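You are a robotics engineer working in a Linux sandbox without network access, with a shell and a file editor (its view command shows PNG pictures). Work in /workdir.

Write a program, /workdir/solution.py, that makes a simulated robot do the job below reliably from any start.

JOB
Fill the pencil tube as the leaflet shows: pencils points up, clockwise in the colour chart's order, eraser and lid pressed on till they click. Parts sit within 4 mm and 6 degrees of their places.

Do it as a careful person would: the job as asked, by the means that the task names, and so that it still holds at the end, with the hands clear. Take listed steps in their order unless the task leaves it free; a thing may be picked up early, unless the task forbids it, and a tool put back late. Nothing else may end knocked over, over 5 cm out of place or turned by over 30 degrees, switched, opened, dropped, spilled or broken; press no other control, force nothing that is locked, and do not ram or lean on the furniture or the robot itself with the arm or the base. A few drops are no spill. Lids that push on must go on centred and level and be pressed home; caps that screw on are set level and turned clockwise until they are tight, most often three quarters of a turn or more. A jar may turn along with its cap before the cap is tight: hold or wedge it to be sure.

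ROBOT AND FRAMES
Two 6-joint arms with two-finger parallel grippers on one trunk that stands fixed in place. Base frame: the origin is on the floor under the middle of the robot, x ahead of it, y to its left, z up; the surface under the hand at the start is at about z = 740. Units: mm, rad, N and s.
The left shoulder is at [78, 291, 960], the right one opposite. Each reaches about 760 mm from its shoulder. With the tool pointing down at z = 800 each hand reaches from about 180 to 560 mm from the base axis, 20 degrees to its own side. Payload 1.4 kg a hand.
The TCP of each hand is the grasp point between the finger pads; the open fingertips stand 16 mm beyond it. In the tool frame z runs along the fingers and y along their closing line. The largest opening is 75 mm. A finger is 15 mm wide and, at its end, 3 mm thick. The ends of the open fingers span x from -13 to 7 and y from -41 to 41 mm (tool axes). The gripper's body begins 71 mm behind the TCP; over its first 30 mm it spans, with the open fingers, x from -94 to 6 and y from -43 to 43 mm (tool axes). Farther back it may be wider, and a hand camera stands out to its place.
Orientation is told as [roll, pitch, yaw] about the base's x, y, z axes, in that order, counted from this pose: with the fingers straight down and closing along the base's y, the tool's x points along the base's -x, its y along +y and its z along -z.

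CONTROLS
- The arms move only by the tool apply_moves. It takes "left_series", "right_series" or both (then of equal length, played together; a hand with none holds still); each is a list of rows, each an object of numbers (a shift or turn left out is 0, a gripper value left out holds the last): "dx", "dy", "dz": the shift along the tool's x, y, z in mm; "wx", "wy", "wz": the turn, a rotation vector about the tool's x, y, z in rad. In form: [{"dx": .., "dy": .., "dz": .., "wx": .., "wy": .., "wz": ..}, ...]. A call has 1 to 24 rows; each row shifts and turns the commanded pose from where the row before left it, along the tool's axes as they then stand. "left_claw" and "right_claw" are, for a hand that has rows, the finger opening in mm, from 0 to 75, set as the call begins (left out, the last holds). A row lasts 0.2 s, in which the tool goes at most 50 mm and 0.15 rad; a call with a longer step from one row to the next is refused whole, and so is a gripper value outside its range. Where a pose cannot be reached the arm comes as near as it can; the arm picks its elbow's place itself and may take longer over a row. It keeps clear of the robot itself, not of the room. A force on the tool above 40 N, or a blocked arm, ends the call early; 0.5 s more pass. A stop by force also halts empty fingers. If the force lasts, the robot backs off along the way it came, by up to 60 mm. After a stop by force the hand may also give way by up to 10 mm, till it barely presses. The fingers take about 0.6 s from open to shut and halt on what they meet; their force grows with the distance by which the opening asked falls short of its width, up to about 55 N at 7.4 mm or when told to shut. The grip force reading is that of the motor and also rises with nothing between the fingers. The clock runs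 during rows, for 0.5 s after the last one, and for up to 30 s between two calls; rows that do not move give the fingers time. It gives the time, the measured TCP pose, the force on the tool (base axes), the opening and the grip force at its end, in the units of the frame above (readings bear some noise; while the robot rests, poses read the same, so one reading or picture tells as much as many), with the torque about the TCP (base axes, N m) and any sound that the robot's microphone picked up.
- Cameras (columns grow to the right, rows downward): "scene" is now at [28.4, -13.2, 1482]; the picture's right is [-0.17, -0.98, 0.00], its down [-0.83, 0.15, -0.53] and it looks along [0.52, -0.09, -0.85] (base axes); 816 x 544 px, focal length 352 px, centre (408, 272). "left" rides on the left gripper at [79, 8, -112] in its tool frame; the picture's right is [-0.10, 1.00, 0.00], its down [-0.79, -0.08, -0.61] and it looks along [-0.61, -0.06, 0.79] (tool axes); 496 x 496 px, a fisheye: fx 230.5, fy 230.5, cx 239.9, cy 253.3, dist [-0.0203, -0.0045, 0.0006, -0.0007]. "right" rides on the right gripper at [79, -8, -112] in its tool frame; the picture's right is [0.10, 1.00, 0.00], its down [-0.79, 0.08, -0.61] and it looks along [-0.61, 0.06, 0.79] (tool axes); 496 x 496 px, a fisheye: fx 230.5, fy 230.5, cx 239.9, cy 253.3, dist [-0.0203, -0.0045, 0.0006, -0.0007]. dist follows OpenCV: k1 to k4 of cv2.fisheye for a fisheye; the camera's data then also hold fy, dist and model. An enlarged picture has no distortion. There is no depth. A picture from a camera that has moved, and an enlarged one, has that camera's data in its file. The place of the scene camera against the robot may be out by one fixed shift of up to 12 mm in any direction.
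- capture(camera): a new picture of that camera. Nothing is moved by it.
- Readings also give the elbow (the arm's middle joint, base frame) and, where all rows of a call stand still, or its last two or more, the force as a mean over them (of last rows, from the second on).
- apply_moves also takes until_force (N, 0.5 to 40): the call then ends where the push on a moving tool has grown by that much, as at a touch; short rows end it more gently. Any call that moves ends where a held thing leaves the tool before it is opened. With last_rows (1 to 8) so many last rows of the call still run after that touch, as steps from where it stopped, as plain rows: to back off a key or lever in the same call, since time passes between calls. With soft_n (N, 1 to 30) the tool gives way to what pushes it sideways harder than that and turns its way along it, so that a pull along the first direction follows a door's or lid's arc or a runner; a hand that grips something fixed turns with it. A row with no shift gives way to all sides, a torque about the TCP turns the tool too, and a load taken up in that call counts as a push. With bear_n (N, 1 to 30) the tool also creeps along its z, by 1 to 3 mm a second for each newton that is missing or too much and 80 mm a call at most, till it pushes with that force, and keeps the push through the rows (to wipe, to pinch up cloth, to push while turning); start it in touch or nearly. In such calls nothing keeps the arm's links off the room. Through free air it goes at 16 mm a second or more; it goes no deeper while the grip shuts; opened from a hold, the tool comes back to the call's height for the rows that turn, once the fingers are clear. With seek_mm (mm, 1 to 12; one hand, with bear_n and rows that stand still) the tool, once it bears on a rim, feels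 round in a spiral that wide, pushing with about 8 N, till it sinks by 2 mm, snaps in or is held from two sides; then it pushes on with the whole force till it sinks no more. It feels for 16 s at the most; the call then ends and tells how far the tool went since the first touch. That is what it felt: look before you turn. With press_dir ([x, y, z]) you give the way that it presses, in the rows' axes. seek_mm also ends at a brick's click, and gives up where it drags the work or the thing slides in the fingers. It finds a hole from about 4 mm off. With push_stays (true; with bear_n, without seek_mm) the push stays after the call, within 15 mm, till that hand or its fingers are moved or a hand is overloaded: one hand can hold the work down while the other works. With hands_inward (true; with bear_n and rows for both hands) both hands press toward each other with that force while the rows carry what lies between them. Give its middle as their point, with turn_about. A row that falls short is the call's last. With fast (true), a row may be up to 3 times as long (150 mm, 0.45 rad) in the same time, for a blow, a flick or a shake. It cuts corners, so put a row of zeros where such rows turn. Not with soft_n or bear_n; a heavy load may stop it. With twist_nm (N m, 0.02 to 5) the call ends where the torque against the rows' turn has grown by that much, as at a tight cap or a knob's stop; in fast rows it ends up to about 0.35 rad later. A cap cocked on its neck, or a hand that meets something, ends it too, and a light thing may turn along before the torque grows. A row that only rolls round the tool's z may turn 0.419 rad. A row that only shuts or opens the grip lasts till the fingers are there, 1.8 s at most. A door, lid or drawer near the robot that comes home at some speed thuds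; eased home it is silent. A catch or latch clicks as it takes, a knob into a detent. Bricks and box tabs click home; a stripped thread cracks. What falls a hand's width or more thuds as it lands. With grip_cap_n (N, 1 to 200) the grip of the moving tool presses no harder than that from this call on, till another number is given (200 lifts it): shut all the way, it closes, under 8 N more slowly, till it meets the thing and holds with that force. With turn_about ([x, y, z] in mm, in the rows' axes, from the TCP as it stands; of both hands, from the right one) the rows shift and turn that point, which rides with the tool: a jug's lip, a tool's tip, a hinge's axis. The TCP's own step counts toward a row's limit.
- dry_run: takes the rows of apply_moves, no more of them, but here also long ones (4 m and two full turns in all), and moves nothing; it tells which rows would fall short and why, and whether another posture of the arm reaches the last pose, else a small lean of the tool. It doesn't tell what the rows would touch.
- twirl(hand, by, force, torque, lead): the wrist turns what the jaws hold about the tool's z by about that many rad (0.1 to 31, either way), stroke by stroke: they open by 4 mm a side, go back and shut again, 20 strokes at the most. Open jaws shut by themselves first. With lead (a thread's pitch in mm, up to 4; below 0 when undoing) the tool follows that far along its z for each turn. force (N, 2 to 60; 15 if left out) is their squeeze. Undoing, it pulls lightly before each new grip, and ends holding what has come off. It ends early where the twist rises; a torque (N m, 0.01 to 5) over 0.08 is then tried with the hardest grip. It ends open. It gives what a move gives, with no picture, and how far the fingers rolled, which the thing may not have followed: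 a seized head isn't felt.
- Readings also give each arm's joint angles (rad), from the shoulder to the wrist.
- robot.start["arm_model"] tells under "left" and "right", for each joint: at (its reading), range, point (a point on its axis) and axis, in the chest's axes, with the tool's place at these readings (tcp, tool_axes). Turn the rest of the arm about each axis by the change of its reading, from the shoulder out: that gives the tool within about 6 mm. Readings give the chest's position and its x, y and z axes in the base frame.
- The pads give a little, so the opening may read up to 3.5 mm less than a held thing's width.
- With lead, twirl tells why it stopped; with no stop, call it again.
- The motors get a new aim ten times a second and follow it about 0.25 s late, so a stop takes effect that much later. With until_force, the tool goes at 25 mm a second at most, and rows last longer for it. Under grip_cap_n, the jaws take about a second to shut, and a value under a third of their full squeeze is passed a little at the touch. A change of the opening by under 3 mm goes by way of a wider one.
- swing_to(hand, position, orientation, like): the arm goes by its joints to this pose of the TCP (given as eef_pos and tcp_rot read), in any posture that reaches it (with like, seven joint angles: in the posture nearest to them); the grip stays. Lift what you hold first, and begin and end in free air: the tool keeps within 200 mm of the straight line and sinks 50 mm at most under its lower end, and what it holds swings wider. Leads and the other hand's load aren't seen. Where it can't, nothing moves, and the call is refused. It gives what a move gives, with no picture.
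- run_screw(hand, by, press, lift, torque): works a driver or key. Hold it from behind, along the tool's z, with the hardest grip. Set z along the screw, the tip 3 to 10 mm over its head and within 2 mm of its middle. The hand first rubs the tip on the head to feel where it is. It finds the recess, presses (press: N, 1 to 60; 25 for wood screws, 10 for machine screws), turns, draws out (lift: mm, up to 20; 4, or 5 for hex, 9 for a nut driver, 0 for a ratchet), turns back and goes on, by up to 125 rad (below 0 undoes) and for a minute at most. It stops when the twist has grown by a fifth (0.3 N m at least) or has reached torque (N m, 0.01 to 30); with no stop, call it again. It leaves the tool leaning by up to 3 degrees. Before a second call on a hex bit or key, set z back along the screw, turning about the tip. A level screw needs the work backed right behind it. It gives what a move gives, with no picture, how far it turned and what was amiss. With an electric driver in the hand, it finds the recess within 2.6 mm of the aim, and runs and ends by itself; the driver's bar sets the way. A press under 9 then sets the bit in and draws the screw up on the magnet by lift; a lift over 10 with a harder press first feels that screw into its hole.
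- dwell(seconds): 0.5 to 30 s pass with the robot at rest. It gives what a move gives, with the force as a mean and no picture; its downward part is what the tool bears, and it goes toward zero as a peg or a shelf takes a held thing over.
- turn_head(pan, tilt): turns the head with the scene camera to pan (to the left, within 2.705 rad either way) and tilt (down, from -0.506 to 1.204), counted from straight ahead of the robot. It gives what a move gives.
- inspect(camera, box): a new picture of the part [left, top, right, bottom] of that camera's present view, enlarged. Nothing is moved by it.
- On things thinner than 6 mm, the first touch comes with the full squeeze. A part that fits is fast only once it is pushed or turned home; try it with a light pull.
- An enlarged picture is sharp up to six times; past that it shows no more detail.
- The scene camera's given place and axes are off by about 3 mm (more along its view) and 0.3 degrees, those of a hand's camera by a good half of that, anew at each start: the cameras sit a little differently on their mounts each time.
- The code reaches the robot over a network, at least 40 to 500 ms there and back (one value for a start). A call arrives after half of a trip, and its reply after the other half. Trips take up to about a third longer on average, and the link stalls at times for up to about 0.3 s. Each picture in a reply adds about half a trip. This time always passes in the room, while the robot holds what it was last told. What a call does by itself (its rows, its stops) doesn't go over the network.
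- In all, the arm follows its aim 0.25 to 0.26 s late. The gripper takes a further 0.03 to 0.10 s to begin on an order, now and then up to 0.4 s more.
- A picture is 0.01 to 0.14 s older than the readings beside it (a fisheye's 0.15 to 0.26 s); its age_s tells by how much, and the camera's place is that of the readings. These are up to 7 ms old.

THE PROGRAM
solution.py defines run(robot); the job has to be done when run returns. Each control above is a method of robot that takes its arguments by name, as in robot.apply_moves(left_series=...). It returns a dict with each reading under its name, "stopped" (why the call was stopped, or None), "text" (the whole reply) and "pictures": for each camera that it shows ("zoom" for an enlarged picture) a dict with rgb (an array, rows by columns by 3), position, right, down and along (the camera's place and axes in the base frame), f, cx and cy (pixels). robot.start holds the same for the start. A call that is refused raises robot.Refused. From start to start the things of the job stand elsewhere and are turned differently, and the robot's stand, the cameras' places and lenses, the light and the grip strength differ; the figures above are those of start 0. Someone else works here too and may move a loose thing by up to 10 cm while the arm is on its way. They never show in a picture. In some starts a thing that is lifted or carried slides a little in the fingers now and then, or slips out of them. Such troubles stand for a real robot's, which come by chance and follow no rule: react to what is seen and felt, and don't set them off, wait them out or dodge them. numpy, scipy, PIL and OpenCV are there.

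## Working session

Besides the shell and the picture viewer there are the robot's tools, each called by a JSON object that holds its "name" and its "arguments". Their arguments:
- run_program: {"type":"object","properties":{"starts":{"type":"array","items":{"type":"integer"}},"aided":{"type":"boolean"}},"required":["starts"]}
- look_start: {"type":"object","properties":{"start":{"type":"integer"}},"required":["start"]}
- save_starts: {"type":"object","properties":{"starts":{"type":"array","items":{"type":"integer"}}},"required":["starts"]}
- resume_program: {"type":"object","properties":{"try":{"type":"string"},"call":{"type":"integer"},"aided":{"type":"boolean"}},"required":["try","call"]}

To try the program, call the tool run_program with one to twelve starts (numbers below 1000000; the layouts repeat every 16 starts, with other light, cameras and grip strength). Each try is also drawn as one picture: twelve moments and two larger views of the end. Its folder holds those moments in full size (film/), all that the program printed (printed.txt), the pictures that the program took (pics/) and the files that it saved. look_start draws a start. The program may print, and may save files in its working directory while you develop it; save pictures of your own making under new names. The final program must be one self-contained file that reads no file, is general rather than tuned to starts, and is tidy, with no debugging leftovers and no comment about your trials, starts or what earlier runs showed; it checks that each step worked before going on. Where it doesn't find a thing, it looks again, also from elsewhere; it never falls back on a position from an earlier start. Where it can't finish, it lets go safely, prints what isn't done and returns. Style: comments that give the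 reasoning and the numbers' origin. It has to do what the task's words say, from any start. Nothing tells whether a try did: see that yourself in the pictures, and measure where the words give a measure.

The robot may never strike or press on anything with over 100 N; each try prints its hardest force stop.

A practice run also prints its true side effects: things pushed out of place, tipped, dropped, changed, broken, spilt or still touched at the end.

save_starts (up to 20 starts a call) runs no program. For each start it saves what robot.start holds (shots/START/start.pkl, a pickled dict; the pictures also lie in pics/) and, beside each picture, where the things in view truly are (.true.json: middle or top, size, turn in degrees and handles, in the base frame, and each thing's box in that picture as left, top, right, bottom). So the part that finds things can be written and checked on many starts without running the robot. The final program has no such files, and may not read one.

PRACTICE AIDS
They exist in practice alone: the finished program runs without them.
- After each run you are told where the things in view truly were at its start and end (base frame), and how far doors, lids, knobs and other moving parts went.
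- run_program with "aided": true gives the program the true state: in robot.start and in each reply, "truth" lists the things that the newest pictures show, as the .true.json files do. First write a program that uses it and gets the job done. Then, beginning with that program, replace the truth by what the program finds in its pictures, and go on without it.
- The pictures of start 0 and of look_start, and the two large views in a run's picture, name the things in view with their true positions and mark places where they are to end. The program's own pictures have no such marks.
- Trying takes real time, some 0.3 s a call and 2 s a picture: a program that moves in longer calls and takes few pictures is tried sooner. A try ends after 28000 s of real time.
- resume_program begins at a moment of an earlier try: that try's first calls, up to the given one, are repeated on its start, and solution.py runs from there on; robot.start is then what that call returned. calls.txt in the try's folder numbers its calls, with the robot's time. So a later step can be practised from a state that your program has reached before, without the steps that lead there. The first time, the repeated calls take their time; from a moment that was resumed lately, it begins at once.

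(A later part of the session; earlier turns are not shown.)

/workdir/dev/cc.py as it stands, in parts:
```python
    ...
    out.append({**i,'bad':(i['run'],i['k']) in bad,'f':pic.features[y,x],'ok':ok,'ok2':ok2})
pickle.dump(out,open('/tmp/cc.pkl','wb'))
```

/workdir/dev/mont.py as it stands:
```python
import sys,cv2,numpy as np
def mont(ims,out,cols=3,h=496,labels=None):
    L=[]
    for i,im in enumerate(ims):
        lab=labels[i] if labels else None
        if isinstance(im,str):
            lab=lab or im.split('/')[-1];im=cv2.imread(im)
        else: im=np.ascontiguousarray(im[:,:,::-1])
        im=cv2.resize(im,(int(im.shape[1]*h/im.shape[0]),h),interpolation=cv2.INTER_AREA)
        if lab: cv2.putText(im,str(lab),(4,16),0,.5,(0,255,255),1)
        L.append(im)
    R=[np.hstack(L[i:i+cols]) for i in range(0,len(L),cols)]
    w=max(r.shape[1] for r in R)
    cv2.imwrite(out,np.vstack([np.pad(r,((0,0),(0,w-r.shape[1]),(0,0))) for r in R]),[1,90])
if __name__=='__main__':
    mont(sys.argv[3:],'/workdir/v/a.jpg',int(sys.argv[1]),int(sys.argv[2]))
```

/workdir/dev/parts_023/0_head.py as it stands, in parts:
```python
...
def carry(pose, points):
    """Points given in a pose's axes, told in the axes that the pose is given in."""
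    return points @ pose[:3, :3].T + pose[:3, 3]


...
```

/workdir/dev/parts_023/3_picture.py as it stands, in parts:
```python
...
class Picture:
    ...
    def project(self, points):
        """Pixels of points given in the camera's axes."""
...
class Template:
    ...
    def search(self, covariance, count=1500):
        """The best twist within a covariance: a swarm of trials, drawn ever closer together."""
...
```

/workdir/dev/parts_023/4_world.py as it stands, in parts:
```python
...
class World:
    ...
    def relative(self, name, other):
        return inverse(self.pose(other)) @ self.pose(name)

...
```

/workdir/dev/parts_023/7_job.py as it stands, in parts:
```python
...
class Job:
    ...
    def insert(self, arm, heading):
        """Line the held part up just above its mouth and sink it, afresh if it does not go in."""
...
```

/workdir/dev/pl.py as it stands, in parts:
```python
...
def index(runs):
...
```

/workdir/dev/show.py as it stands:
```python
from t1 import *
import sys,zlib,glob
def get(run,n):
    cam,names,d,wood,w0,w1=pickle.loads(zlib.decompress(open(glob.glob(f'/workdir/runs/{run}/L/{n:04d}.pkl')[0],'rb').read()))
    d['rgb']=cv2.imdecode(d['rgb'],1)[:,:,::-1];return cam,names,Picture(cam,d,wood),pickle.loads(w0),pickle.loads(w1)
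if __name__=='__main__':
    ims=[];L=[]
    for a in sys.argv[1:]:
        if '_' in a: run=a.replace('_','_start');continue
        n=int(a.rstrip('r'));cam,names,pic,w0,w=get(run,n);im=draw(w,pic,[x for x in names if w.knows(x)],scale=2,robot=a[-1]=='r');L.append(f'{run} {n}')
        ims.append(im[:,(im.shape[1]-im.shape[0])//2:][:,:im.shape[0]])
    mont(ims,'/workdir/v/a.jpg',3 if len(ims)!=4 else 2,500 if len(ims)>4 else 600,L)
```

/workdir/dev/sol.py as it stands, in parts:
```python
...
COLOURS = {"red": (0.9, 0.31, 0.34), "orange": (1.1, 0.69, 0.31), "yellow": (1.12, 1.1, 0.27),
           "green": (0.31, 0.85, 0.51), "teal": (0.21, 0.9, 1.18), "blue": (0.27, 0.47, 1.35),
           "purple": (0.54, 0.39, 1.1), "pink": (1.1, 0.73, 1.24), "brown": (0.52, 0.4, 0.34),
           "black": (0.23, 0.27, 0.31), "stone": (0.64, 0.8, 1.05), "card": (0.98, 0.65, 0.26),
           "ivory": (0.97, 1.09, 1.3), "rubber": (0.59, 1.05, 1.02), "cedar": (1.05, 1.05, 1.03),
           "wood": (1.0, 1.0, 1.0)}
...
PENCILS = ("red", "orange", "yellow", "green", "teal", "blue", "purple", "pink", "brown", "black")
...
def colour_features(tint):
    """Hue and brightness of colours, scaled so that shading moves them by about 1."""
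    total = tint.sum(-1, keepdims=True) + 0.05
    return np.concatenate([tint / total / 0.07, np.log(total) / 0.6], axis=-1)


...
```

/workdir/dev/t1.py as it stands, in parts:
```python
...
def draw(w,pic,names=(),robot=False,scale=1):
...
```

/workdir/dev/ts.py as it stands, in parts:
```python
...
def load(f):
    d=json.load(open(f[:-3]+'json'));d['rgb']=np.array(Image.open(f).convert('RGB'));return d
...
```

View /workdir/v/a.jpg

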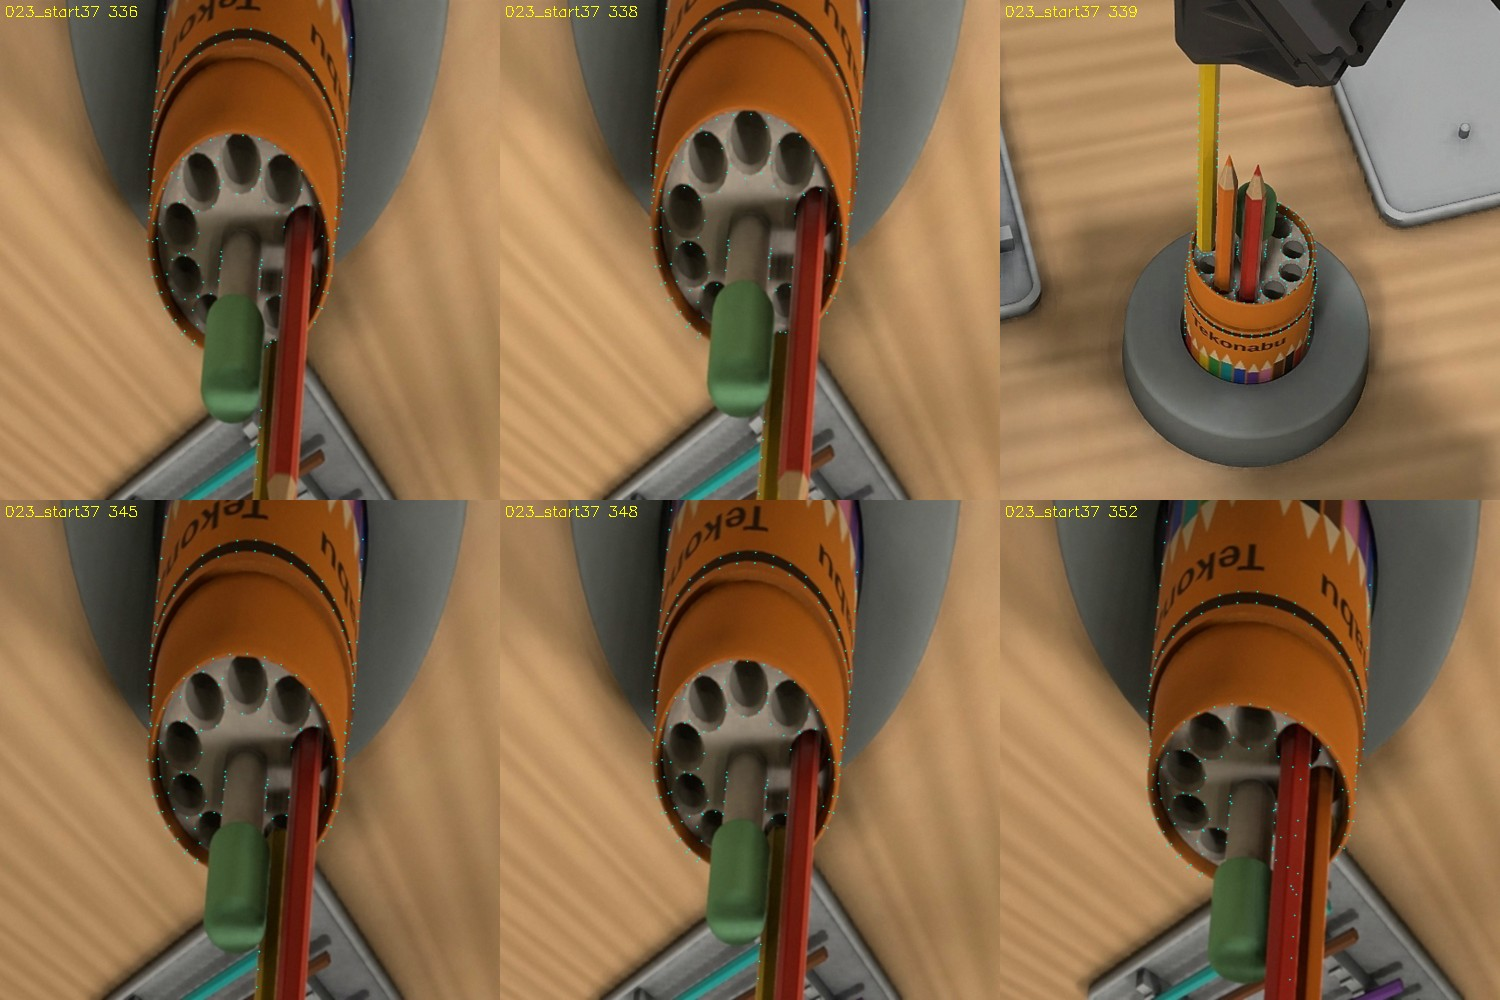

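```bash
cd /workdir/dev; cat > show3.py <<'EOF'
"""all parts drawn, cropped round the mouth"""
from show import *
ims=[];L=[]
for a in sys.argv[1:]:
    if '_' in a: run=a.replace('_','_start');continue
    n=int(a);cam,names,pic,w0,w=get(run,n)
    im=draw(w,pic,[x for x in w.parts if w.parent[x] or x=='holder'],scale=3);L.append(f'{run} {n}')
    T=w.relative('tube',cam);c=pic.project(carry(T,Z*105))*3;r=int(3*pic.focal*60/np.linalg.norm(carry(T,Z*100)))
    ims.append(cv2.getRectSubPix(im,(2*r,2*r),tuple(map(float,c))))
mont(ims,'/workdir/v/a.jpg',3 if len(ims)!=4 else 2,500 if len(ims)>4 else 600,L)
EOF
awk '/== fit orange/{f=1} /== fit yellow/{f=0} f' /workdir/runs/023_start37/log.txt | grep -A40 "== approach" | grep LOOK | cut -c1-170;  python show3.py 023_37 328 336 338 339 352 362
```

```text
258 LOOK right f261 orange:q0.89/55 d1.5 | [ 14.1  12.1 205. ] lean [ 8 -8] sd [2.3 2.4 2. ] T[-7 -4 -1]
259 LOOK scene f1902 orange:q1.00/40 d0.7 insert:q0.85/69 d0.1 tube:q0.89/130 d0.0 | [ 13.8  12.8 204.9] lean [ 7 -6] sd [1.5 0.7 1.8] T[-6 -4  0]
267 LOOK right f562 orange:hid insert:q0.73/63 d2.6 tube:q0.84/115 d0.4 | [14.5 12.7 93.2] lean [ 4 -5] sd [0.6 0.9 1.1] T[-4 -4  0]
270 LOOK right f583 orange:hid insert:q0.78/60 d2.2 tube:q0.85/114 d0.3 | [15.3  9.4 85.8] lean [ 8 -4] sd [1.  1.6 1.2] T[-6 -5  0]
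271 LOOK scene f1902 orange:q0.97/46 d1.3 insert:q0.86/57 d0.1 tube:q0.87/124 d0.1 | [14.6  9.7 86.9] lean [ 9 -4] sd [0.4 0.3 0.8] T[-5 -4 -1]
283 LOOK right f624 orange:hid insert:q0.75/65 d1.8 tube:q0.80/115 d0.3 | [14.5 10.2 61. ] lean [0 2] sd [1.3 2.1 1.1] T[-6 -3 -2]
292 LOOK right f299 orange:hid insert:q0.72/64 d3.8 | [15.  10.9  2.8] lean [0 0] sd [0.7 0.7 6. ] T[-5 -3 -1]
295 LOOK scene f1902 orange:q0.93/48 d0.9 insert:q0.91/56 d0.7 | [15.  10.9  3.1] lean [-1  1] sd [0.7 0.4 2.7] T[-5 -4 -1]
```

View /workdir/v/a.jpg

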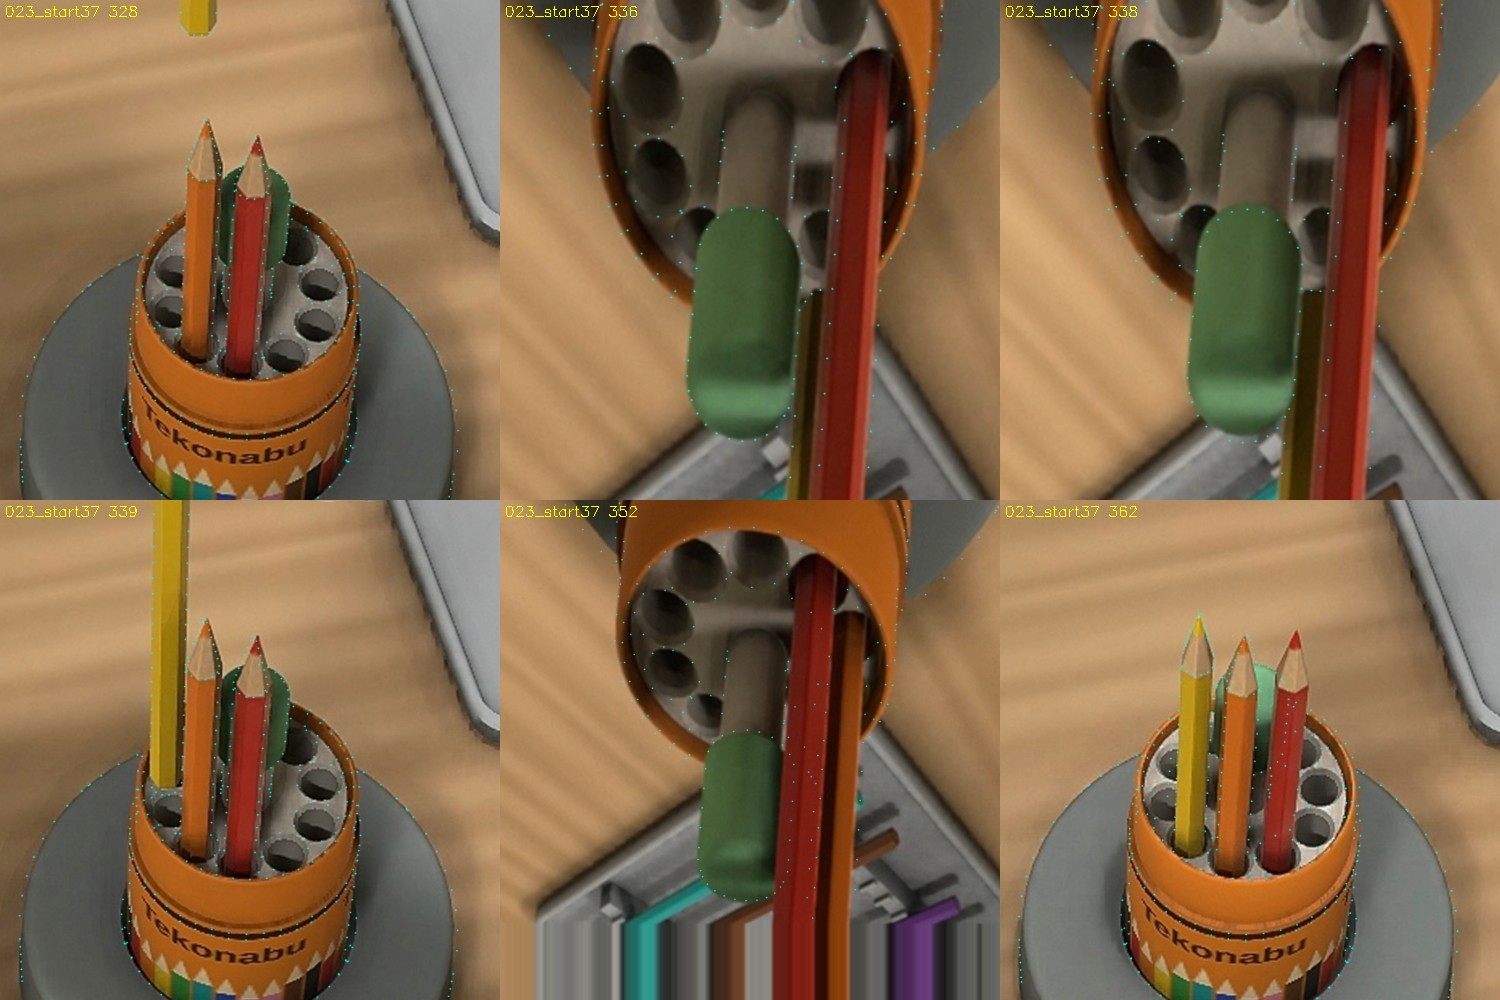

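```bash
cd /workdir/runs/023_start41; awk '/== fit lid/{f=1} f' log.txt | cut -c1-175 | head -90; cat printed.txt | cut -c1-150
```

```text
1179 == fit lid
1180 LOOK scene f2345 lid:q0.95/136 d3.3  T[ 5 -1 -6]
1180 == take lid 75
1181 TRAVEL left t=1822.7 to [517.3  -2.2 903.8] room 1.19 w74.9 
1182 LOOK left f424 lid:q0.94/136 d7.5  T[ 4 -1 -4]
1183  sl 2.5 15.4 -6.8 -18.9 > -0.1 0.0 -1.7 r 9 -2 -4 
1184  sl 2.5 15.4 -6.8 -20.6 > 0.1 0.6 -0.8 r 3 2 -15 
1185 LOOK left f402 lid:q0.95/86 d4.4  T[ 4 -1 -4]
1186  sl 1.8 18.0 -8.6 -18.1 > -0.1 0.5 -0.3 r 0 7 -26 
1187 LOOK left f369 lid:q0.88/88 d3.1  T[ 4 -1 -4]
1188  sl 2.2 -1.8 0.9 -2.5 > -1.9 1.1 -3.1 r 4 5 -29 
1189  sl 2.2 -1.9 1.1 -3.1 > -0.1 0.0 -0.6 r -3 -5 -30 
1190 CLAW left (0, 25) w57.7 grip 25.1 F[-4.3  2.3  0.7] 
1191  sl 8.0 0.0 0.0 35.0 > -0.4 -0.3 6.6 r -12 -8 -6 
1191 == approach -0.7364508619395824
1192 TRAVEL left t=1839.1 to [ 628.   134.5 1054.9] room 0.68 w57.7 
1193 LOOK left f253 lid:q1.00/78 d0.6 | [ -1.1   0.2 195.7] lean [30  0] sd [2.  2.7 1.6] T[ 1  0 -1]
1194 LOOK scene f2345 lid:q0.90/46 d0.8 tube:q0.91/107 d0.2 holder:q0.80/26 d0.1 | [ -1.5  -0.4 195.7] lean [33  0] sd [1.4 0.8 1.1] T[ 2  0 -1]
1195  sl 1.5 1.6 0.0 -3.7 > 3.8 -0.9 6.9 r -9 -29 -19 
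1196  sl 1.5 3.8 -0.9 6.9 > 1.7 -0.4 0.9 r -2 -3 -20 
1197  sl 1.5 1.7 -0.4 0.9 > 0.1 0.0 0.0 r -1 3 -21 
1198 LOOK left f343 lid:q0.95/42 d0.1 tube:hid holder:hid | [  0.1  -0.1 191.8] lean [-2 -2] sd [1.6 1.4 1.4] T[ 1  0 -3]
1199 LOOK scene f2354 lid:q0.94/46 d0.5 tube:q0.89/107 d0.1 holder:q0.74/28 d0.0 | [ -0.3  -0.1 191.8] lean [ 0 -1] sd [1.3 0.7 1.1] T[ 2  0 -3]
1200  sl 2.5 0.2 0.1 -22.5 > 2.4 -0.5 0.6 r -2 -5 -20 
1201  sl 2.5 1.0 -0.1 -22.2 > 2.9 -0.5 4.4 r -4 -13 -19 
1202  sl 2.5 2.5 -0.3 -20.0 > -1.3 0.3 -0.4 r 1 11 -19 
1203  sl 2.5 1.1 -0.1 -20.5 > -2.1 0.3 1.2 r -1 0 -20 
1204 LOOK left f491 lid:q0.99/42 d0.1 tube:q0.91/82 d2.2 holder:q0.99/13 d0.7 | [  1.5   1.6 100.3] lean [ 4 -3] sd [0.5 0.4 0.5] T[ 2 -1  0]
1205  sl 1.5 -1.8 -1.2 -5.4 > -1.1 -0.9 -1.3 r -4 -1 -19 
1205 == insert -0.7364508619395824
1206 LOOK left f503 lid:q0.97/42 d0.2 tube:q0.92/79 d1.2 holder:q0.99/10 d0.3 | [ 2.1  1.9 96.8] lean [ 1 -5] sd [0.5 0.5 0.5] T[ 2 -1 -1]
1207 LOOK scene f2345 lid:q0.92/51 d1.0 tube:q0.88/96 d0.1 holder:q0.76/73 d0.0 | [ 2.7  1.4 96.3] lean [ 0 -4] sd [0.4 0.4 0.4] T[ 1 -1 -2]
1208  sl 0.6 -3.0 -0.6 -5.8 > -1.3 0.8 -1.9 r 1 -1 -14 
1209  sl 0.6 -1.3 0.8 -1.9 > 0.2 0.2 -0.2 r -1 -4 -12 
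1209 == sink -0.7364508619395824
1210  sl 0.6 0.3 0.2 -4.0 > 0.4 -0.5 0.4 r -2 -1 -13 F 4 -1 1 push 0 z 86.3 
1211  sl 0.6 0.5 -0.5 -7.0 > 0.4 0.4 -2.7 r -4 -2 -10 F -0 0 2 push 0 z 82.0 
1212  sl 0.6 0.5 0.4 -6.8 > 0.8 -0.1 -2.8 r -3 0 -8 F 0 -0 2 push 0 z 78.1 
1213  sl 0.6 0.8 -0.1 -4.8 > 1.4 -0.6 -1.3 r -4 -4 -11 F -4 1 2 push 0 z 74.5 
1214  sl 0.6 1.4 -0.6 -3.0 > 0.4 -0.4 -3.5 r -4 -2 -9 F -2 -0 2 push 0 z 75.0 
1215  sl 0.6 0.4 -0.4 -2.0 > 1.1 -0.2 4.8 r -5 -10 -10 F -5 3 3 push 2 z 68.2 
1216 LOOK left f599 lid:q0.93/42 d0.5 tube:q0.87/68 d0.6 holder:hid | [-1.4  0.4 69. ] lean [16 -4] sd [0.5 0.4 0.5] T[ 1 -1 -1]
1217  sl 0.6 1.0 -0.6 -1.5 > -0.7 -0.5 -3.9 r -2 5 -12 F 8 -2 1 push 0 z 71.4 
1218  sl 0.6 -0.7 -0.5 -2.0 > -0.9 0.3 0.5 r 3 4 -16 F 2 -1 5 push 2 z 68.9 
1219  sl 0.6 -0.9 0.3 -1.4 > -1.2 0.1 -2.3 r 5 5 -15 F 1 0 2 push 0 z 69.8 
1220  sl 0.6 -1.2 0.1 -2.0 > -0.9 -0.0 -0.8 r 5 5 -15 F -3 0 3 push 2 z 68.6 
1221  sl 0.6 -0.9 -0.0 -1.1 > -0.8 0.1 -1.2 r 6 4 -14 F -0 -1 4 push 2 z 68.7 
1222 LOOK left f583 lid:q0.97/42 d1.6 tube:q0.83/72 d0.5 holder:hid | [-0.8  0.5 69.2] lean [ 5 -2] sd [0.5 0.4 0.6] T[ 1 -1 -1]
1223  sl 0.6 0.5 -0.6 -1.6 > -1.1 1.2 -0.1 r 0 0 -10 F -5 1 7 push 5 z 67.6 
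1224  sl 0.6 -1.1 1.2 -0.1 > -1.6 1.1 -1.2 r 2 5 -12 F 7 -1 4 push 5 z 68.7 
1225 LOOK left f567 lid:q0.96/42 d2.5 tube:q0.88/74 d0.2 holder:hid | [-0.3  0.3 68.7] lean [ 11 -10] sd [0.5 0.4 0.6] T[ 1 -2 -1]
1226  sl 0.6 0.1 -0.1 -1.2 > -0.5 1.5 0.5 r 6 12 -26 F 5 0 7 push 8 z 67.0 
1227 LOOK left f578 lid:q0.96/35 d2.3 tube:q0.91/68 d1.6 holder:hid | [-0.3  0.1 68.2] lean [ 5 -7] sd [0.6 0.4 0.6] T[ 2 -2  0]
1228 HEARD snap apply_moves
1228 STOPPED stopped in row 3 (left hand): the arm was blocked; the commanded pose is now the measured one
1230  sl 0.6 0.2 0.0 -0.7 > -3.0 3.5 -3.0 r 19 27 -38 F -0 -0 1 push 13 z 70.5  [stops so far: 1]
1230 PRINT lid: the left arm was stopped: stopped in row 3 (left hand): the arm was blocked; the commanded pose is now the measured one
1230 == recover
1231 CLAW left (0, 25) w57.8 grip 24.6 F[-0.9 -0.3  0.2]  [stops so far: 1]
1233  sl 8.0 0.0 0.0 34.1 > 4.8 -1.9 12.9 r -14 -34 -4  [stops so far: 1]
1234  sl 8.0 1.6 -0.6 38.4 > 2.8 -1.6 8.8 r -9 -25 -6  [stops so far: 1]
1235  sl 8.0 3.0 -1.5 42.8 > 0.3 -0.6 5.0 r -6 -20 -7  [stops so far: 1]
1236  sl 8.0 1.7 -1.0 23.9 > 4.7 -1.0 7.8 r -7 -27 -6  [stops so far: 1]
1237  sl 8.0 6.4 -2.0 31.6 > 3.1 -1.7 5.3 r 3 -6 -9  [stops so far: 1]
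1238 TRAVEL left t=1890.4 to [ 249.4  536.3 1052.4] room 0.74 w57.8  [stops so far: 1]
1240 LOOK scene f2345 holder:q0.81/92 d0.1  T[ 0 -1  0]
1240 == fit lid
1240 == approach -0.8867509673448759
1241 TRAVEL left t=1898.0 to [ 620.8  135.1 1056.8] room 0.69 w57.8  [stops so far: 1]
1242 LOOK left f251 lid:q0.83/86 d0.4 | [ -6.1  -1.3 197.6] lean [33 -2] sd [2.1 3.3 1.6] T[ 1  0 -2]
1243 LOOK scene f2345 lid:q0.69/46 d1.2 tube:q0.25/108 d0.3 holder:q0.75/30 d0.0 | [ -7.   -0.7 197.9] lean [37 -4] sd [1.7 1.6 1.2] T[ 1 -1 -2]
1244  sl 1.5 7.0 -1.2 -5.8 > 11.1 -1.9 18.3 r -11 -52 -20  [stops so far: 1]
1245  sl 1.5 11.1 -1.9 18.3 > 1.4 -1.0 -1.1 r 2 0 -34  [stops so far: 1]
1246  sl 1.5 1.4 -1.0 -1.1 > 3.1 -0.8 2.7 r 5 -11 -36  [stops so far: 1]
1247  sl 1.5 3.1 -0.8 2.7 > 3.4 -0.2 2.9 r 7 -11 -34  [stops so far: 1]
1248  sl 1.5 3.4 -0.2 2.9 > 2.8 -1.1 2.4 r 6 -8 -36  [stops so far: 1]
1249  sl 1.5 2.8 -1.1 2.4 > 2.0 -1.6 2.7 r 1 -2 -33  [stops so far: 1]
1250 LOOK left f352 lid:q0.91/42 d0.1 tube:hid holder:hid | [ -2.7   1.  189.4] lean [3 0] sd [1.9 2.  1.4] T[ 2 -1 -3]
1251 LOOK scene f2345 lid:q0.71/46 d1.2 tube:q0.26/108 d0.3 holder:q0.69/34 d0.0 | [ -3.4   0.1 189.2] lean [6 0] sd [1.7 1.5 1.2] T[ 2  0 -3]
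1252  sl 2.5 1.1 -0.3 -21.8 > 4.7 -0.4 4.1 r -8 -22 -27  [stops so far: 1]
1253  sl 2.5 2.6 -0.4 -20.4 > 4.0 -0.6 1.2 r -6 -14 -25  [stops so far: 1]
1254  sl 2.5 4.6 -0.7 -19.8 > 2.9 -0.2 -0.1 r 6 -0 -37  [stops so far: 1]
1255  sl 2.5 7.6 -0.9 -19.9 > 3.8 -0.5 2.0 r -1 -12 -29  [stops so far: 1]
1256  sl 2.5 3.8 -0.5 2.0 > 2.7 -1.2 1.4 r -1 -7 -30  [stops so far: 1]
1257  sl 2.5 2.7 -1.2 1.4 > 2.6 -1.1 1.1 r -0 -6 -27  [stops so far: 1]
1258  sl 2.5 2.6 -1.1 1.1 > 2.2 -1.3 1.6 r -2 -3 -24  [stops so far: 1]
1259  sl 2.5 2.2 -1.3 1.6 > 2.7 -0.7 1.1 r -1 -3 -19  [stops so far: 1]
1260  sl 2.5 2.7 -0.7 1.1 > 2.6 -0.9 1.0 r -1 -3 -19  [stops so far: 1]
1261 LOOK left f483 lid:q0.98/42 d0.1 tube:q0.47/75 d3.8 holder:hid | [ -2.8   0.2 101. ] lean [3 0] sd [1.8 2.5 1.6] T[ 1 -1 -2]
1262 LOOK scene f2354 lid:q0.70/60 d1.3 tube:q0.52/94 d0.8 holder:q0.78/74 d0.1 | [ -3.   -1.8 101.5] lean [7 1] sd [1.  0.7 1.2] T[ 2  0 -3]
895 pink: the right arm was stopped: stopped in row 14 (right hand): the held thing left the tool; the commanded pose is now the measured one
1230 lid: the left arm was stopped: stopped in row 3 (left hand): the arm was blocked; the commanded pose is now the measured one
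1296 lid: the left arm was stopped: stopped in row 3 (left hand): the arm was blocked; the commanded pose is now the measured one
1314 lid: the left hand was held up
1380 lid: the left arm was stopped: stopped in row 3 (left hand): the arm was blocked; the commanded pose is now the measured one
1431 lid: the left arm was stopped: stopped in row 3 (left hand): the arm was blocked; the commanded pose is now the measured one
1491 lid: the left arm was stopped: stopped in row 3 (left hand): the arm was blocked; the commanded pose is now the measured one
1553 lid: the left arm was stopped: stopped in row 4 (left hand): the arm was blocked; the commanded pose is now the measured one
1623 lid: the left arm was stopped: stopped in row 3 (left hand): the arm was blocked; the commanded pose is now the measured one
1654 Not fitted: lid
```

```bash
cd /workdir/runs; for r in 019* 020* 021* 023*; do [ -f $r/log.txt ] || continue; echo "$r $(awk '/== fit lid/{f=1} f' $r/log.txt | grep -m1 -A3 -E 'HEARD snap|STOPPED' | grep -E 'HEARD|STOPPED|push' | head -3 | sed -E 's/.*(HEARD [a-z]+).*/\1/; s/.*STOPPED.*(blocked|left the tool).*/STOP \1/; s/.* > .* (F .*)/\1/' | tr '\n' '|' | cut -c1-120)"; done; grep -h -B1 -A1 "STOPPED" 023*/log.txt | grep -E "push" | sed -E 's/.*(push [0-9]+).*/\1/' | sort | uniq -c
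```

```text
019_start1 
019_start12 HEARD snap|F 4 -1 14 push 13 z 67.3 |
019_start13 
019_start7 HEARD snap|F -0 -1 13 push 13 z 65.9 |
019_start9 
020_start11 HEARD snap|F -7 -2 11 push 8 z 67.4 |
020_start14 
020_start15 
020_start17 HEARD snap|F -5 -3 15 push 13 z 65.8 |
020_start25 
020_start29 HEARD snap|F 4 0 12 push 13 z 64.2 |
021_start0 
023_start35 HEARD snap|F 1 -0 14 push 13 z 65.8 |
023_start37 
023_start38 HEARD snap|F -1 -1 20 push 19 z 62.5 |
023_start39 HEARD snap|F 2 -0 14 push 13 z 65.0 |
023_start41 HEARD snap|STOP blocked|F -0 -0 1 push 13 z 70.5  [stops so far: 1]|
023_start42 HEARD snap|F -5 -2 15 push 13 z 65.4 |
023_start44 HEARD snap|F 3 -0 14 push 13 z 66.5 |
023_start46 HEARD snap|F 2 0 13 push 13 z 65.6 |
023_start47 HEARD snap|F -5 -1 10 push 8 z 68.0 |
023_start48 HEARD snap|F 3 -1 15 push 13 z 66.7 |
023_start49 STOP blocked|F -0 0 1 push 19 z 85.9  [stops so far: 1]|
023_start52 STOP blocked|F -0 -1 0 push 19 z 86.8  [stops so far: 1]|
      1 push 13
      8 push 19
```

```bash
cd /workdir/runs; python - <<'EOF'
import re,glob,collections
# per pencil sink: steps, max push, result
rows=[]
for f in sorted(glob.glob('023*/log.txt')):
    name=None;cur=None
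    for l in open(f):
        w=l.split()
        if len(w)>2 and w[1]=='==':
            if cur: cur['next']=w[2];rows.append(cur);cur=None
            if w[2]=='fit': name=w[3]
            if w[2]=='sink': cur=dict(run=f[9:11],n=w[0],name=name,p=[],z=[],lat=[])
        m=re.search(r'> (\S+) (\S+) \S+ r .*push (\d+) z (\S+)',l)
        if m and cur: cur['p'].append(int(m[3]));cur['z'].append(float(m[4]));cur['lat'].append((float(m[1])**2+float(m[2])**2)**.5)
P=[r for r in rows if r['name'] not in('tube','insert','eraser','lid') and r['p']]
print(len(P),collections.Counter((r['next'],max(r['p'])) for r in P))
for r in P:
    if max(r['p'])>2 or max(r['lat'])>3.5: print(r['run'],r['n'],r['name'],r['next'],' '.join(f'{z:.0f}/{p}/{l:.0f}' for z,p,l in zip(r['z'],r['p'],r['lat']))[:170])
for nm in('tube','insert','eraser'): print(nm,collections.Counter((r['next'],max(r['p'])) for r in rows if r['name']==nm))
EOF
```

```text
143 Counter({('release', 2): 81, ('release', 0): 25, ('sink', 2): 19, ('release', 5): 11, ('release', 8): 2, ('recover', 5): 2, ('recover', 2): 1, ('sink', 5): 1, ('sink', 8): 1})
35 308 orange release 84/0/4 79/2/6 72/0/1 63/0/1 56/0/1 54/0/1 54/0/0 49/2/1 47/0/0
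37 340 yellow release 79/0/1 79/0/5 78/2/3 78/2/3 77/5/2 76/5/2 76/8/2 58/8/20 49/0/11 40/0/15
37 444 green release 84/0/4 75/2/4 66/0/0 55/0/1
37 504 teal release 80/0/1 77/0/1 75/0/3 74/0/2 74/2/2 74/5/2 63/5/6 54/0/0 50/0/1 46/0/1 44/0/1
38 279 orange release 83/0/4 79/2/3 76/0/1 72/0/0 68/0/1 65/0/1 65/0/0 60/2/1 55/0/0 53/0/1 53/0/0 49/2/1 47/0/1
38 501 teal release 79/0/1 78/0/4 78/2/5 76/5/0 56/5/12 50/0/5 47/0/4
39 408 green sink 79/0/1 79/0/8 79/2/2
39 883 black release 78/0/1 74/0/0 65/0/1 61/0/2 62/0/2 62/2/2 61/5/1 61/5/1 61/8/3 61/8/3
41 583 green release 78/0/1 78/0/1 77/2/3 77/2/3 49/5/8 45/0/4
41 970 pink sink 80/0/1 79/0/4 78/2/3
42 398 yellow release 80/0/2 78/0/1 78/0/1 78/2/2 58/5/6 50/0/3 46/0/1
42 535 teal recover 78/0/1 78/0/8 78/2/2 76/5/5 76/5/5
42 572 teal sink 81/0/1 80/2/2 80/5/4 80/5/4
42 660 blue sink 80/0/1 79/0/4 79/0/4 79/2/3
44 259 red sink 80/0/2 79/0/6 79/0/6 79/2/5
44 339 orange sink 78/0/0 79/0/8 79/2/7
44 430 yellow release 81/0/4 78/2/3 74/0/1 71/0/1 65/0/1 56/0/1 54/0/1 53/0/1 52/0/0 51/0/1 43/2/1
44 497 green sink 82/0/4 83/0/4 80/2/2 79/0/3 79/0/2 78/2/2 78/2/2
44 653 blue sink 78/0/1 78/0/6 77/2/5 77/2/5
44 676 blue release 80/0/1 76/2/1 77/0/5 76/2/3 75/2/2 75/2/2 62/5/7 52/0/4 44/0/4
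46 296 orange release 79/0/1 80/0/3 79/2/2 78/2/2 70/2/4 66/0/1 58/0/1 51/0/1 49/0/1 49/0/0 43/2/1
46 506 teal sink 81/0/1 80/0/0 79/0/0 78/0/1 77/0/0 78/0/4 77/2/3 77/2/3
46 521 teal release 79/0/2 78/0/2 78/2/5 75/5/3 67/0/3 60/0/1 52/0/1 53/0/1 43/2/2
46 586 blue release 79/0/1 77/0/4 77/0/4 75/2/1 64/2/6 57/0/2 53/0/1 51/0/1 48/0/2
46 722 pink release 80/0/1 79/0/1 79/0/1 79/2/2 78/5/1 64/5/6 45/0/7
47 733 pink release 80/0/1 80/0/1 80/2/1 68/5/4 58/0/0 56/0/0 56/0/0 54/2/1 53/0/0 51/2/1 49/0/0 49/0/0 45/2/1
47 807 brown release 79/0/1 79/0/4 75/2/1 74/0/3 74/0/2 73/2/1 68/2/0 62/0/3 55/0/2 53/0/1 52/0/1 51/0/1 50/0/2 47/2/1
48 200 red sink 79/0/1 81/0/5 80/2/4 80/2/4
48 283 orange release 80/0/2 81/0/3 73/2/4 65/0/1 59/0/2 55/0/0 52/0/1 52/0/0 48/2/1
48 762 brown sink 80/0/1 78/0/4 78/0/4 77/2/4
49 306 orange release 79/0/1 79/0/6 75/2/3 70/0/2 66/0/1 59/0/1 57/0/2 54/0/2 52/0/2 52/0/2 49/2/0 49/0/1 46/2/0
49 675 purple sink 79/0/0 79/0/8 79/2/4
49 686 purple release 81/0/2 80/0/1 79/2/1 78/2/1 77/5/1 76/5/2 48/5/16
49 816 brown sink 84/0/3 84/2/3 83/5/1 83/5/1 83/8/5
49 831 brown release 81/0/1 74/2/2 64/0/0 64/0/8 64/2/7 48/5/23
52 442 green release 80/0/4 79/0/7 79/2/3 76/5/2 53/0/9 47/0/2 43/0/2
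52 521 teal release 84/0/3 79/2/8 73/0/0 70/0/1 68/0/1 67/0/0 67/0/1 58/2/2 54/0/1 53/0/1 52/0/1 50/0/0 51/0/1 43/2/1
52 679 purple recover 79/0/1 78/0/1 77/2/1 77/2/1 76/5/3 76/5/3
tube Counter({('release', 2): 6, ('release', 0): 4, ('release', 5): 2, ('recover', 2): 1})
insert Counter({('release', 8): 8, ('release', 5): 2, ('release', 2): 2, ('sink', 2): 1})
eraser Counter({('release', 2): 8, ('release', 5): 3, ('sink', 2): 3, ('release', 19): 1})
```

```bash
cd /workdir/dev; cat t1.py | head -40; cat > /tmp/c.py <<'EOF'
import sys;sys.path.insert(0,'/workdir/dev')
from show import *
ims=[]
for run,n,names in(('023_start37',336,['tube']),('023_start37',336,['insert','eraser']),('023_start35',514,['tube']),('023_start35',514,['insert','eraser'])):
    cam,_,pic,w0,w=get(run,n);im=draw(w,pic,names,scale=3);T=w.relative('tube',cam);c=pic.project(carry(T,Z*85))*3;r=int(3*pic.focal*50/np.linalg.norm(carry(T,Z*100)))
    ims.append(cv2.getRectSubPix(im,(2*r,2*r),tuple(map(float,c))))
mont(ims,'/workdir/v/a.jpg',2,700,['']*4)
EOF
python /tmp/c.py
```

```text
from sol import *
import pickle,json,time
from mont import mont
np.set_printoptions(precision=3,suppress=True,linewidth=200)
def draw(w,pic,names=(),robot=False,scale=1):
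    im=cv2.resize(np.clip(pic.rgb*(170/pic.wood[0]),0,255).astype(np.uint8),None,fx=scale,fy=scale,interpolation=cv2.INTER_CUBIC);back=inverse(w.pose(pic.camera))
    P=lambda p:tuple(((p+.5)*scale*16-8).astype(int).clip(-1e6,1e6).astype(int))
    if robot:
        for arm in w.arms.values():
            for T,h in w.pieces(arm):
                c=carry(back@T,h.skin)
                if c[:,2].min()>20: cv2.polylines(im,[cv2.convexHull((pic.project(c)*scale).astype(np.int32))],True,(255,0,255),1)
    hid=w.blinds(pic.camera)
    for n in names:
        T=w.relative(n,pic.camera);o,pa=w.visible(pic,n,T,hid)
        for p in pic.project(carry(T,o.points)): cv2.circle(im,P(p),17,(0,255,255),-1,cv2.LINE_AA,4)
    return im
if __name__=='__main__':
    ims=[]
    for s in(0,5):
        st=pickle.load(open(f'../shots/{s}/start.pkl','rb'))
        arms={k:Arm(k,st) for k in('left','right')};pics={k:Picture(k,v) for k,v in st['pictures'].items()}
        w=World(arms,pics);print({k:p.wood for k,p in pics.items()},w.offset['right'])
        ims+=[draw(w,pics[k],robot=True,scale=2) for k in('scene','right')]
    mont(ims,'../v/a.jpg',2,750)
```

View /workdir/v/a.jpg

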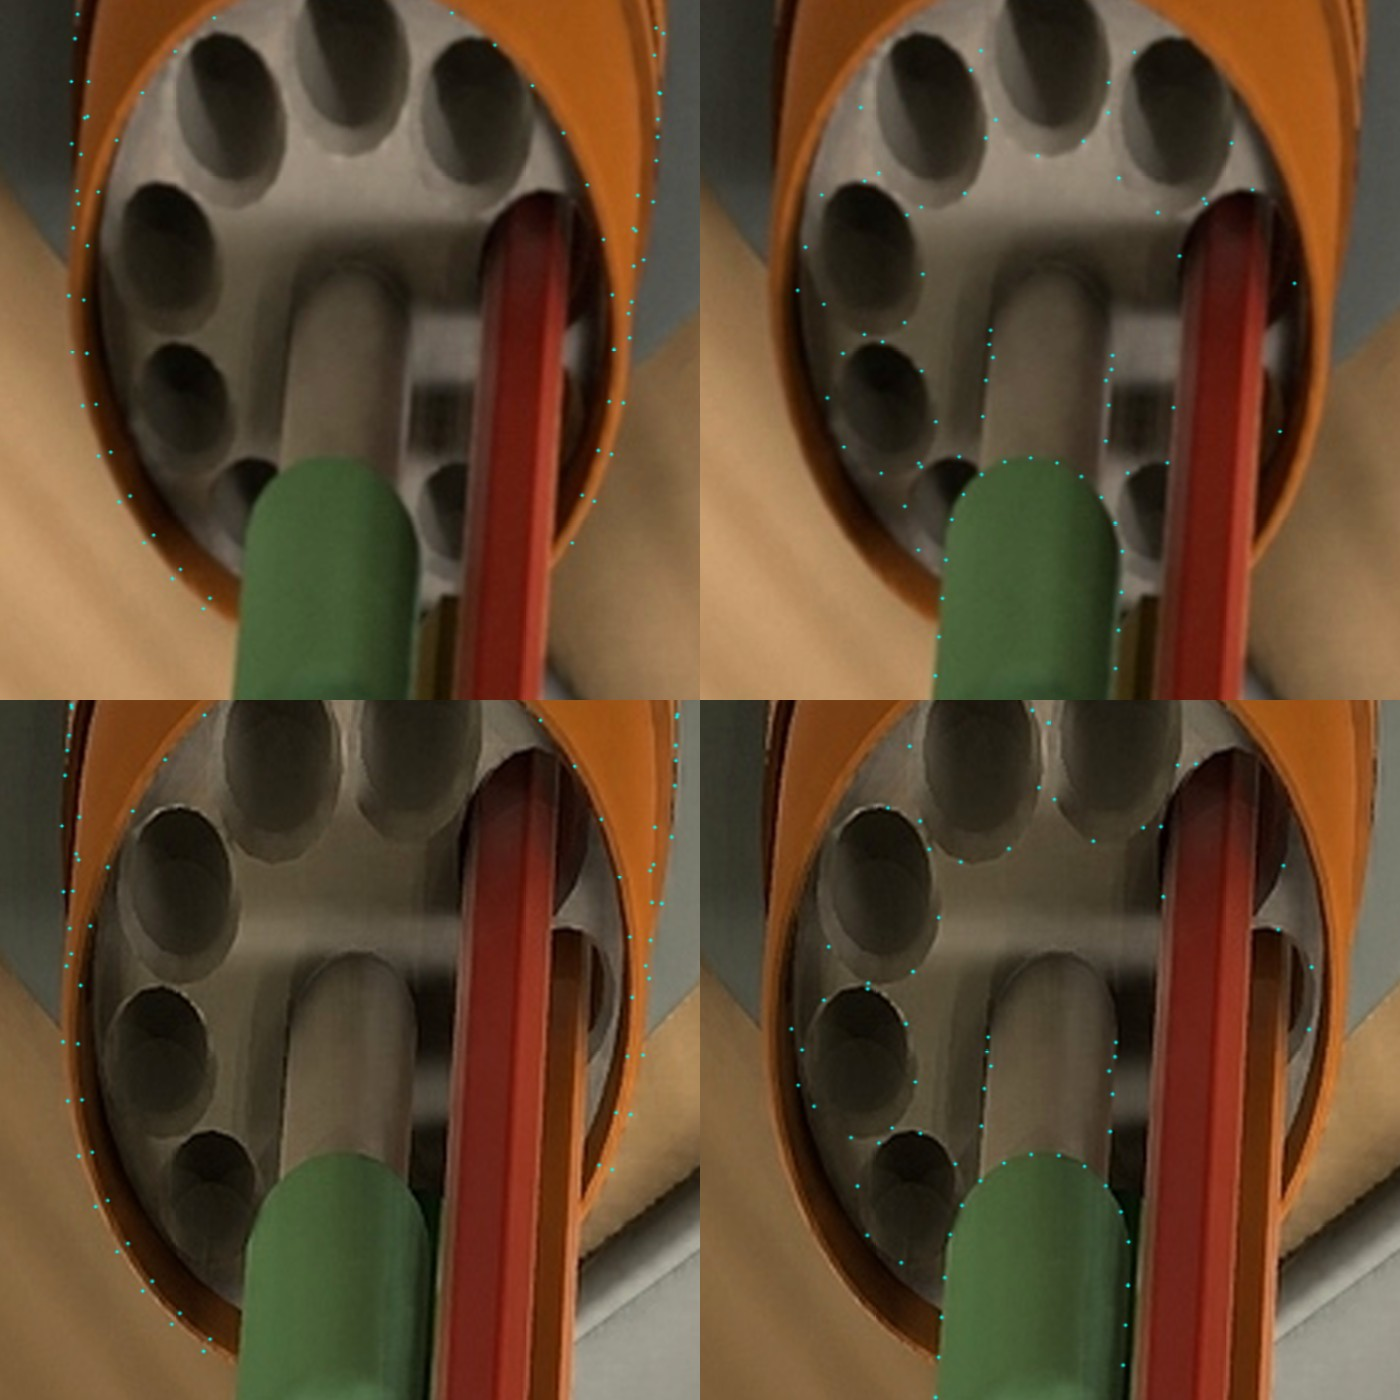

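```bash
cd /workdir/dev; cat > /tmp/b.py <<'EOF'
import sys;sys.path.insert(0,'/workdir/dev')
from sol import *
import pickle,collections
np.set_printoptions(precision=2,suppress=True,linewidth=200)
O=pickle.load(open('/tmp/cc.pkl','rb'))
for sh in((1,1,1),(.8,.72,.63),(.7,.62,.53)):
 C=colour_features(np.float32([COLOURS[p] for p in PENCILS])*sh)
 print(sh)
 for grp in(('approach','insert','sink'),('release',)):
  for sc in(0,1):
   s=f'{grp[0]:8s} {sc} '
   for k,name in enumerate(PENCILS):
    A=[o for o in O if o['name']==name and (o['cam']=='scene')==sc and o['ph'] in grp and not o['bad'] and o['q']>.5 and o['ok'].sum()>=3 and not(o['run'][-2:]=='37' and o['n']>350)]
    x=[(np.linalg.norm(o['f'][o['ok']][:,None]-C,axis=-1).argmin(1)==k).mean() for o in A]
    s+=f' {name[:3]} {np.percentile(x,[0,20])}'
   print(s)
C=colour_features(np.float32([COLOURS[p] for p in PENCILS])*(.8,.72,.63))
for o in O:
    if o['ph']=='release' and o['q']>.5 and o['ok'].sum()>=3:
        c=np.linalg.norm(o['f'][o['ok']][:,None]-C,axis=-1).argmin(1);x=(c==PENCILS.index(o['name'])).mean()
        if x<.55 or o['bad']: print(o['run'][-2:],o['n'],o['cam'],o['name'],o['bad'],o['E'],f"q{o['q']} share {x:.2f}",''.join('royGtBPpbk'[j] for j in c))
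EOF
python /tmp/b.py
```

```text
(1, 1, 1)
approach 0  red [0.96 1.  ] ora [0.71 0.92] yel [0.92 0.94] gre [0.92 0.94] tea [0.  0.7] blu [0.19 0.88] pur [0.83 0.94] pin [0.31 0.88] bro [0.07 0.68] bla [0.06 0.6 ]
approach 1  red [1. 1.] ora [1. 1.] yel [1. 1.] gre [0.94 1.  ] tea [0.72 0.89] blu [0.74 0.96] pur [0.86 0.96] pin [0.64 0.84] bro [0.49 0.83] bla [0.02 0.9 ]
release  0  red [1. 1.] ora [0.   0.74] yel [0.46 0.55] gre [0.29 0.67] tea [0.   0.18] blu [0.72 0.89] pur [0.96 0.96] pin [0.5  0.83] bro [0.56 0.86] bla [0.32 0.41]
release  1  red [0.96 0.96] ora [0.96 0.96] yel [0.96 0.96] gre [0.86 0.9 ] tea [0.2  0.31] blu [0.57 0.67] pur [0.6  0.64] pin [0.8  0.98] bro [0.36 0.86] bla [0.16 0.77]
(0.8, 0.72, 0.63)
approach 0  red [0.96 1.  ] ora [0.76 0.94] yel [0.92 0.94] gre [0.92 0.94] tea [0.35 0.93] blu [0.94 0.98] pur [0.92 0.94] pin [0.92 0.94] bro [0.67 0.94] bla [0.81 0.94]
approach 1  red [1. 1.] ora [1. 1.] yel [1. 1.] gre [1. 1.] tea [0.79 0.89] blu [0.82 0.96] pur [0.86 0.97] pin [0.95 1.  ] bro [0.68 0.97] bla [0.71 1.  ]
release  0  red [1. 1.] ora [0.   0.74] yel [0.88 0.9 ] gre [0.29 0.71] tea [0.67 0.83] blu [0.84 1.  ] pur [1. 1.] pin [0.96 0.96] bro [0.92 0.96] bla [0.52 0.81]
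release  1  red [0.96 0.96] ora [0.96 0.96] yel [0.96 0.96] gre [0.96 0.98] tea [0.2  0.38] blu [0.67 0.71] pur [0.6 0.7] pin [1. 1.] bro [0.64 0.91] bla [0.92 0.96]
(0.7, 0.62, 0.53)
approach 0  red [0.96 1.  ] ora [0.76 0.94] yel [0.92 0.94] gre [0.92 0.94] tea [0.35 0.94] blu [0.94 0.98] pur [0.92 0.94] pin [0.92 0.94] bro [0.6  0.94] bla [0.81 0.94]
approach 1  red [1. 1.] ora [1. 1.] yel [1. 1.] gre [1. 1.] tea [0.79 0.89] blu [0.82 0.96] pur [0.86 0.97] pin [0.96 1.  ] bro [0.68 0.97] bla [0.78 1.  ]
release  0  red [1. 1.] ora [0.   0.74] yel [0.92 0.93] gre [0.29 0.71] tea [0.83 0.83] blu [0.92 1.  ] pur [1. 1.] pin [0.96 0.96] bro [0.92 0.96] bla [0.48 0.81]
release  1  red [0.96 0.96] ora [0.96 0.96] yel [0.96 0.96] gre [0.96 0.98] tea [0.2  0.38] blu [0.67 0.71] pur [0.6  0.67] pin [1. 1.] bro [0.64 0.91] bla [0.92 0.96]
35 465 right green False [-2.  0.  0.] q0.86 share 0.29 kppkppkkkkGGGG
35 884 right black True [-1.  2.  1.] q0.7 share 0.80 kkkkkkbkbbkkbkkkbkkkkkkkk
35 887 scene black True [-2.  2.  2.] q0.89 share 0.96 kkkkkkkkkkkkkkkkkkkkkkkkp
37 653 scene purple False [-1.  0.  0.] q0.88 share 0.32 rrrrrrrrrpppppppPPPPPPPPp
38 298 right orange False [-2.  0.  4.] q0.8 share 0.00 rrrrrrrrrrrrrrrrrrrrrrrp
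39 292 right orange True [ 1. -1.  1.] q0.87 share 1.00 ooooooooooooooooooooooooo
39 295 scene orange True [ 1. -1.  1.] q0.83 share 0.96 oooooooooooooooooooooooob
39 902 right black True [-81. -37. -42.] q0.79 share 0.07 bkbkbbbbbbbbbbbbbbbbbbbbbbbb
39 905 scene black True [-82. -40. -41.] q0.97 share 0.00 ppbbbbbbbbbrrbbbbobbbbbbbbbb
42 281 right red True [-1.  0.  6.] q0.71 share 1.00 rrrrrrrrrrrrrrrrrrrrrrrr
42 284 scene red True [-2.  0.  5.] q0.97 share 0.96 rrrrrrrrrrrrrrrrrrrrrrrb
42 609 scene teal False [0. 0. 1.] q0.91 share 0.20 pkGtk
44 605 scene teal False [ 0. -1.  1.] q0.93 share 0.50 ppbttttp
44 849 right pink True [-7. -9.  9.] q0.76 share 1.00 ppppppppppppppppppppppppppp
44 852 scene pink True [-11. -13.  12.] q0.53 share 0.00 kPPPPPPPPPPPPPPPPPPPPPPP
46 871 right black False [ 2. -1.  0.] q0.62 share 0.52 bkkkbbbbbbkkkkkkkkbkkPPPP
48 788 right brown True [-1.  1.  0.] q0.86 share 1.00 bbbbbbbbbbbbbbbbbbbbbbbbbb
48 791 scene brown True [-1.  1.  0.] q0.81 share 0.84 kkbbbkbbbbbbbbbbbbbbbbbbp
49 843 right brown True [-17. -13.  -7.] q0.57 share 1.00 bbbbbbbbbbbbbbbbbbbb
52 320 scene orange True [0. 1. 2.] q0.91 share 0.96 oooooooooooooooooooooooop
52 919 right black True [ 0. -9. 12.] q0.52 share 0.81 kkkkkkkkkkkkkkkkkGkttkpkkp
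```

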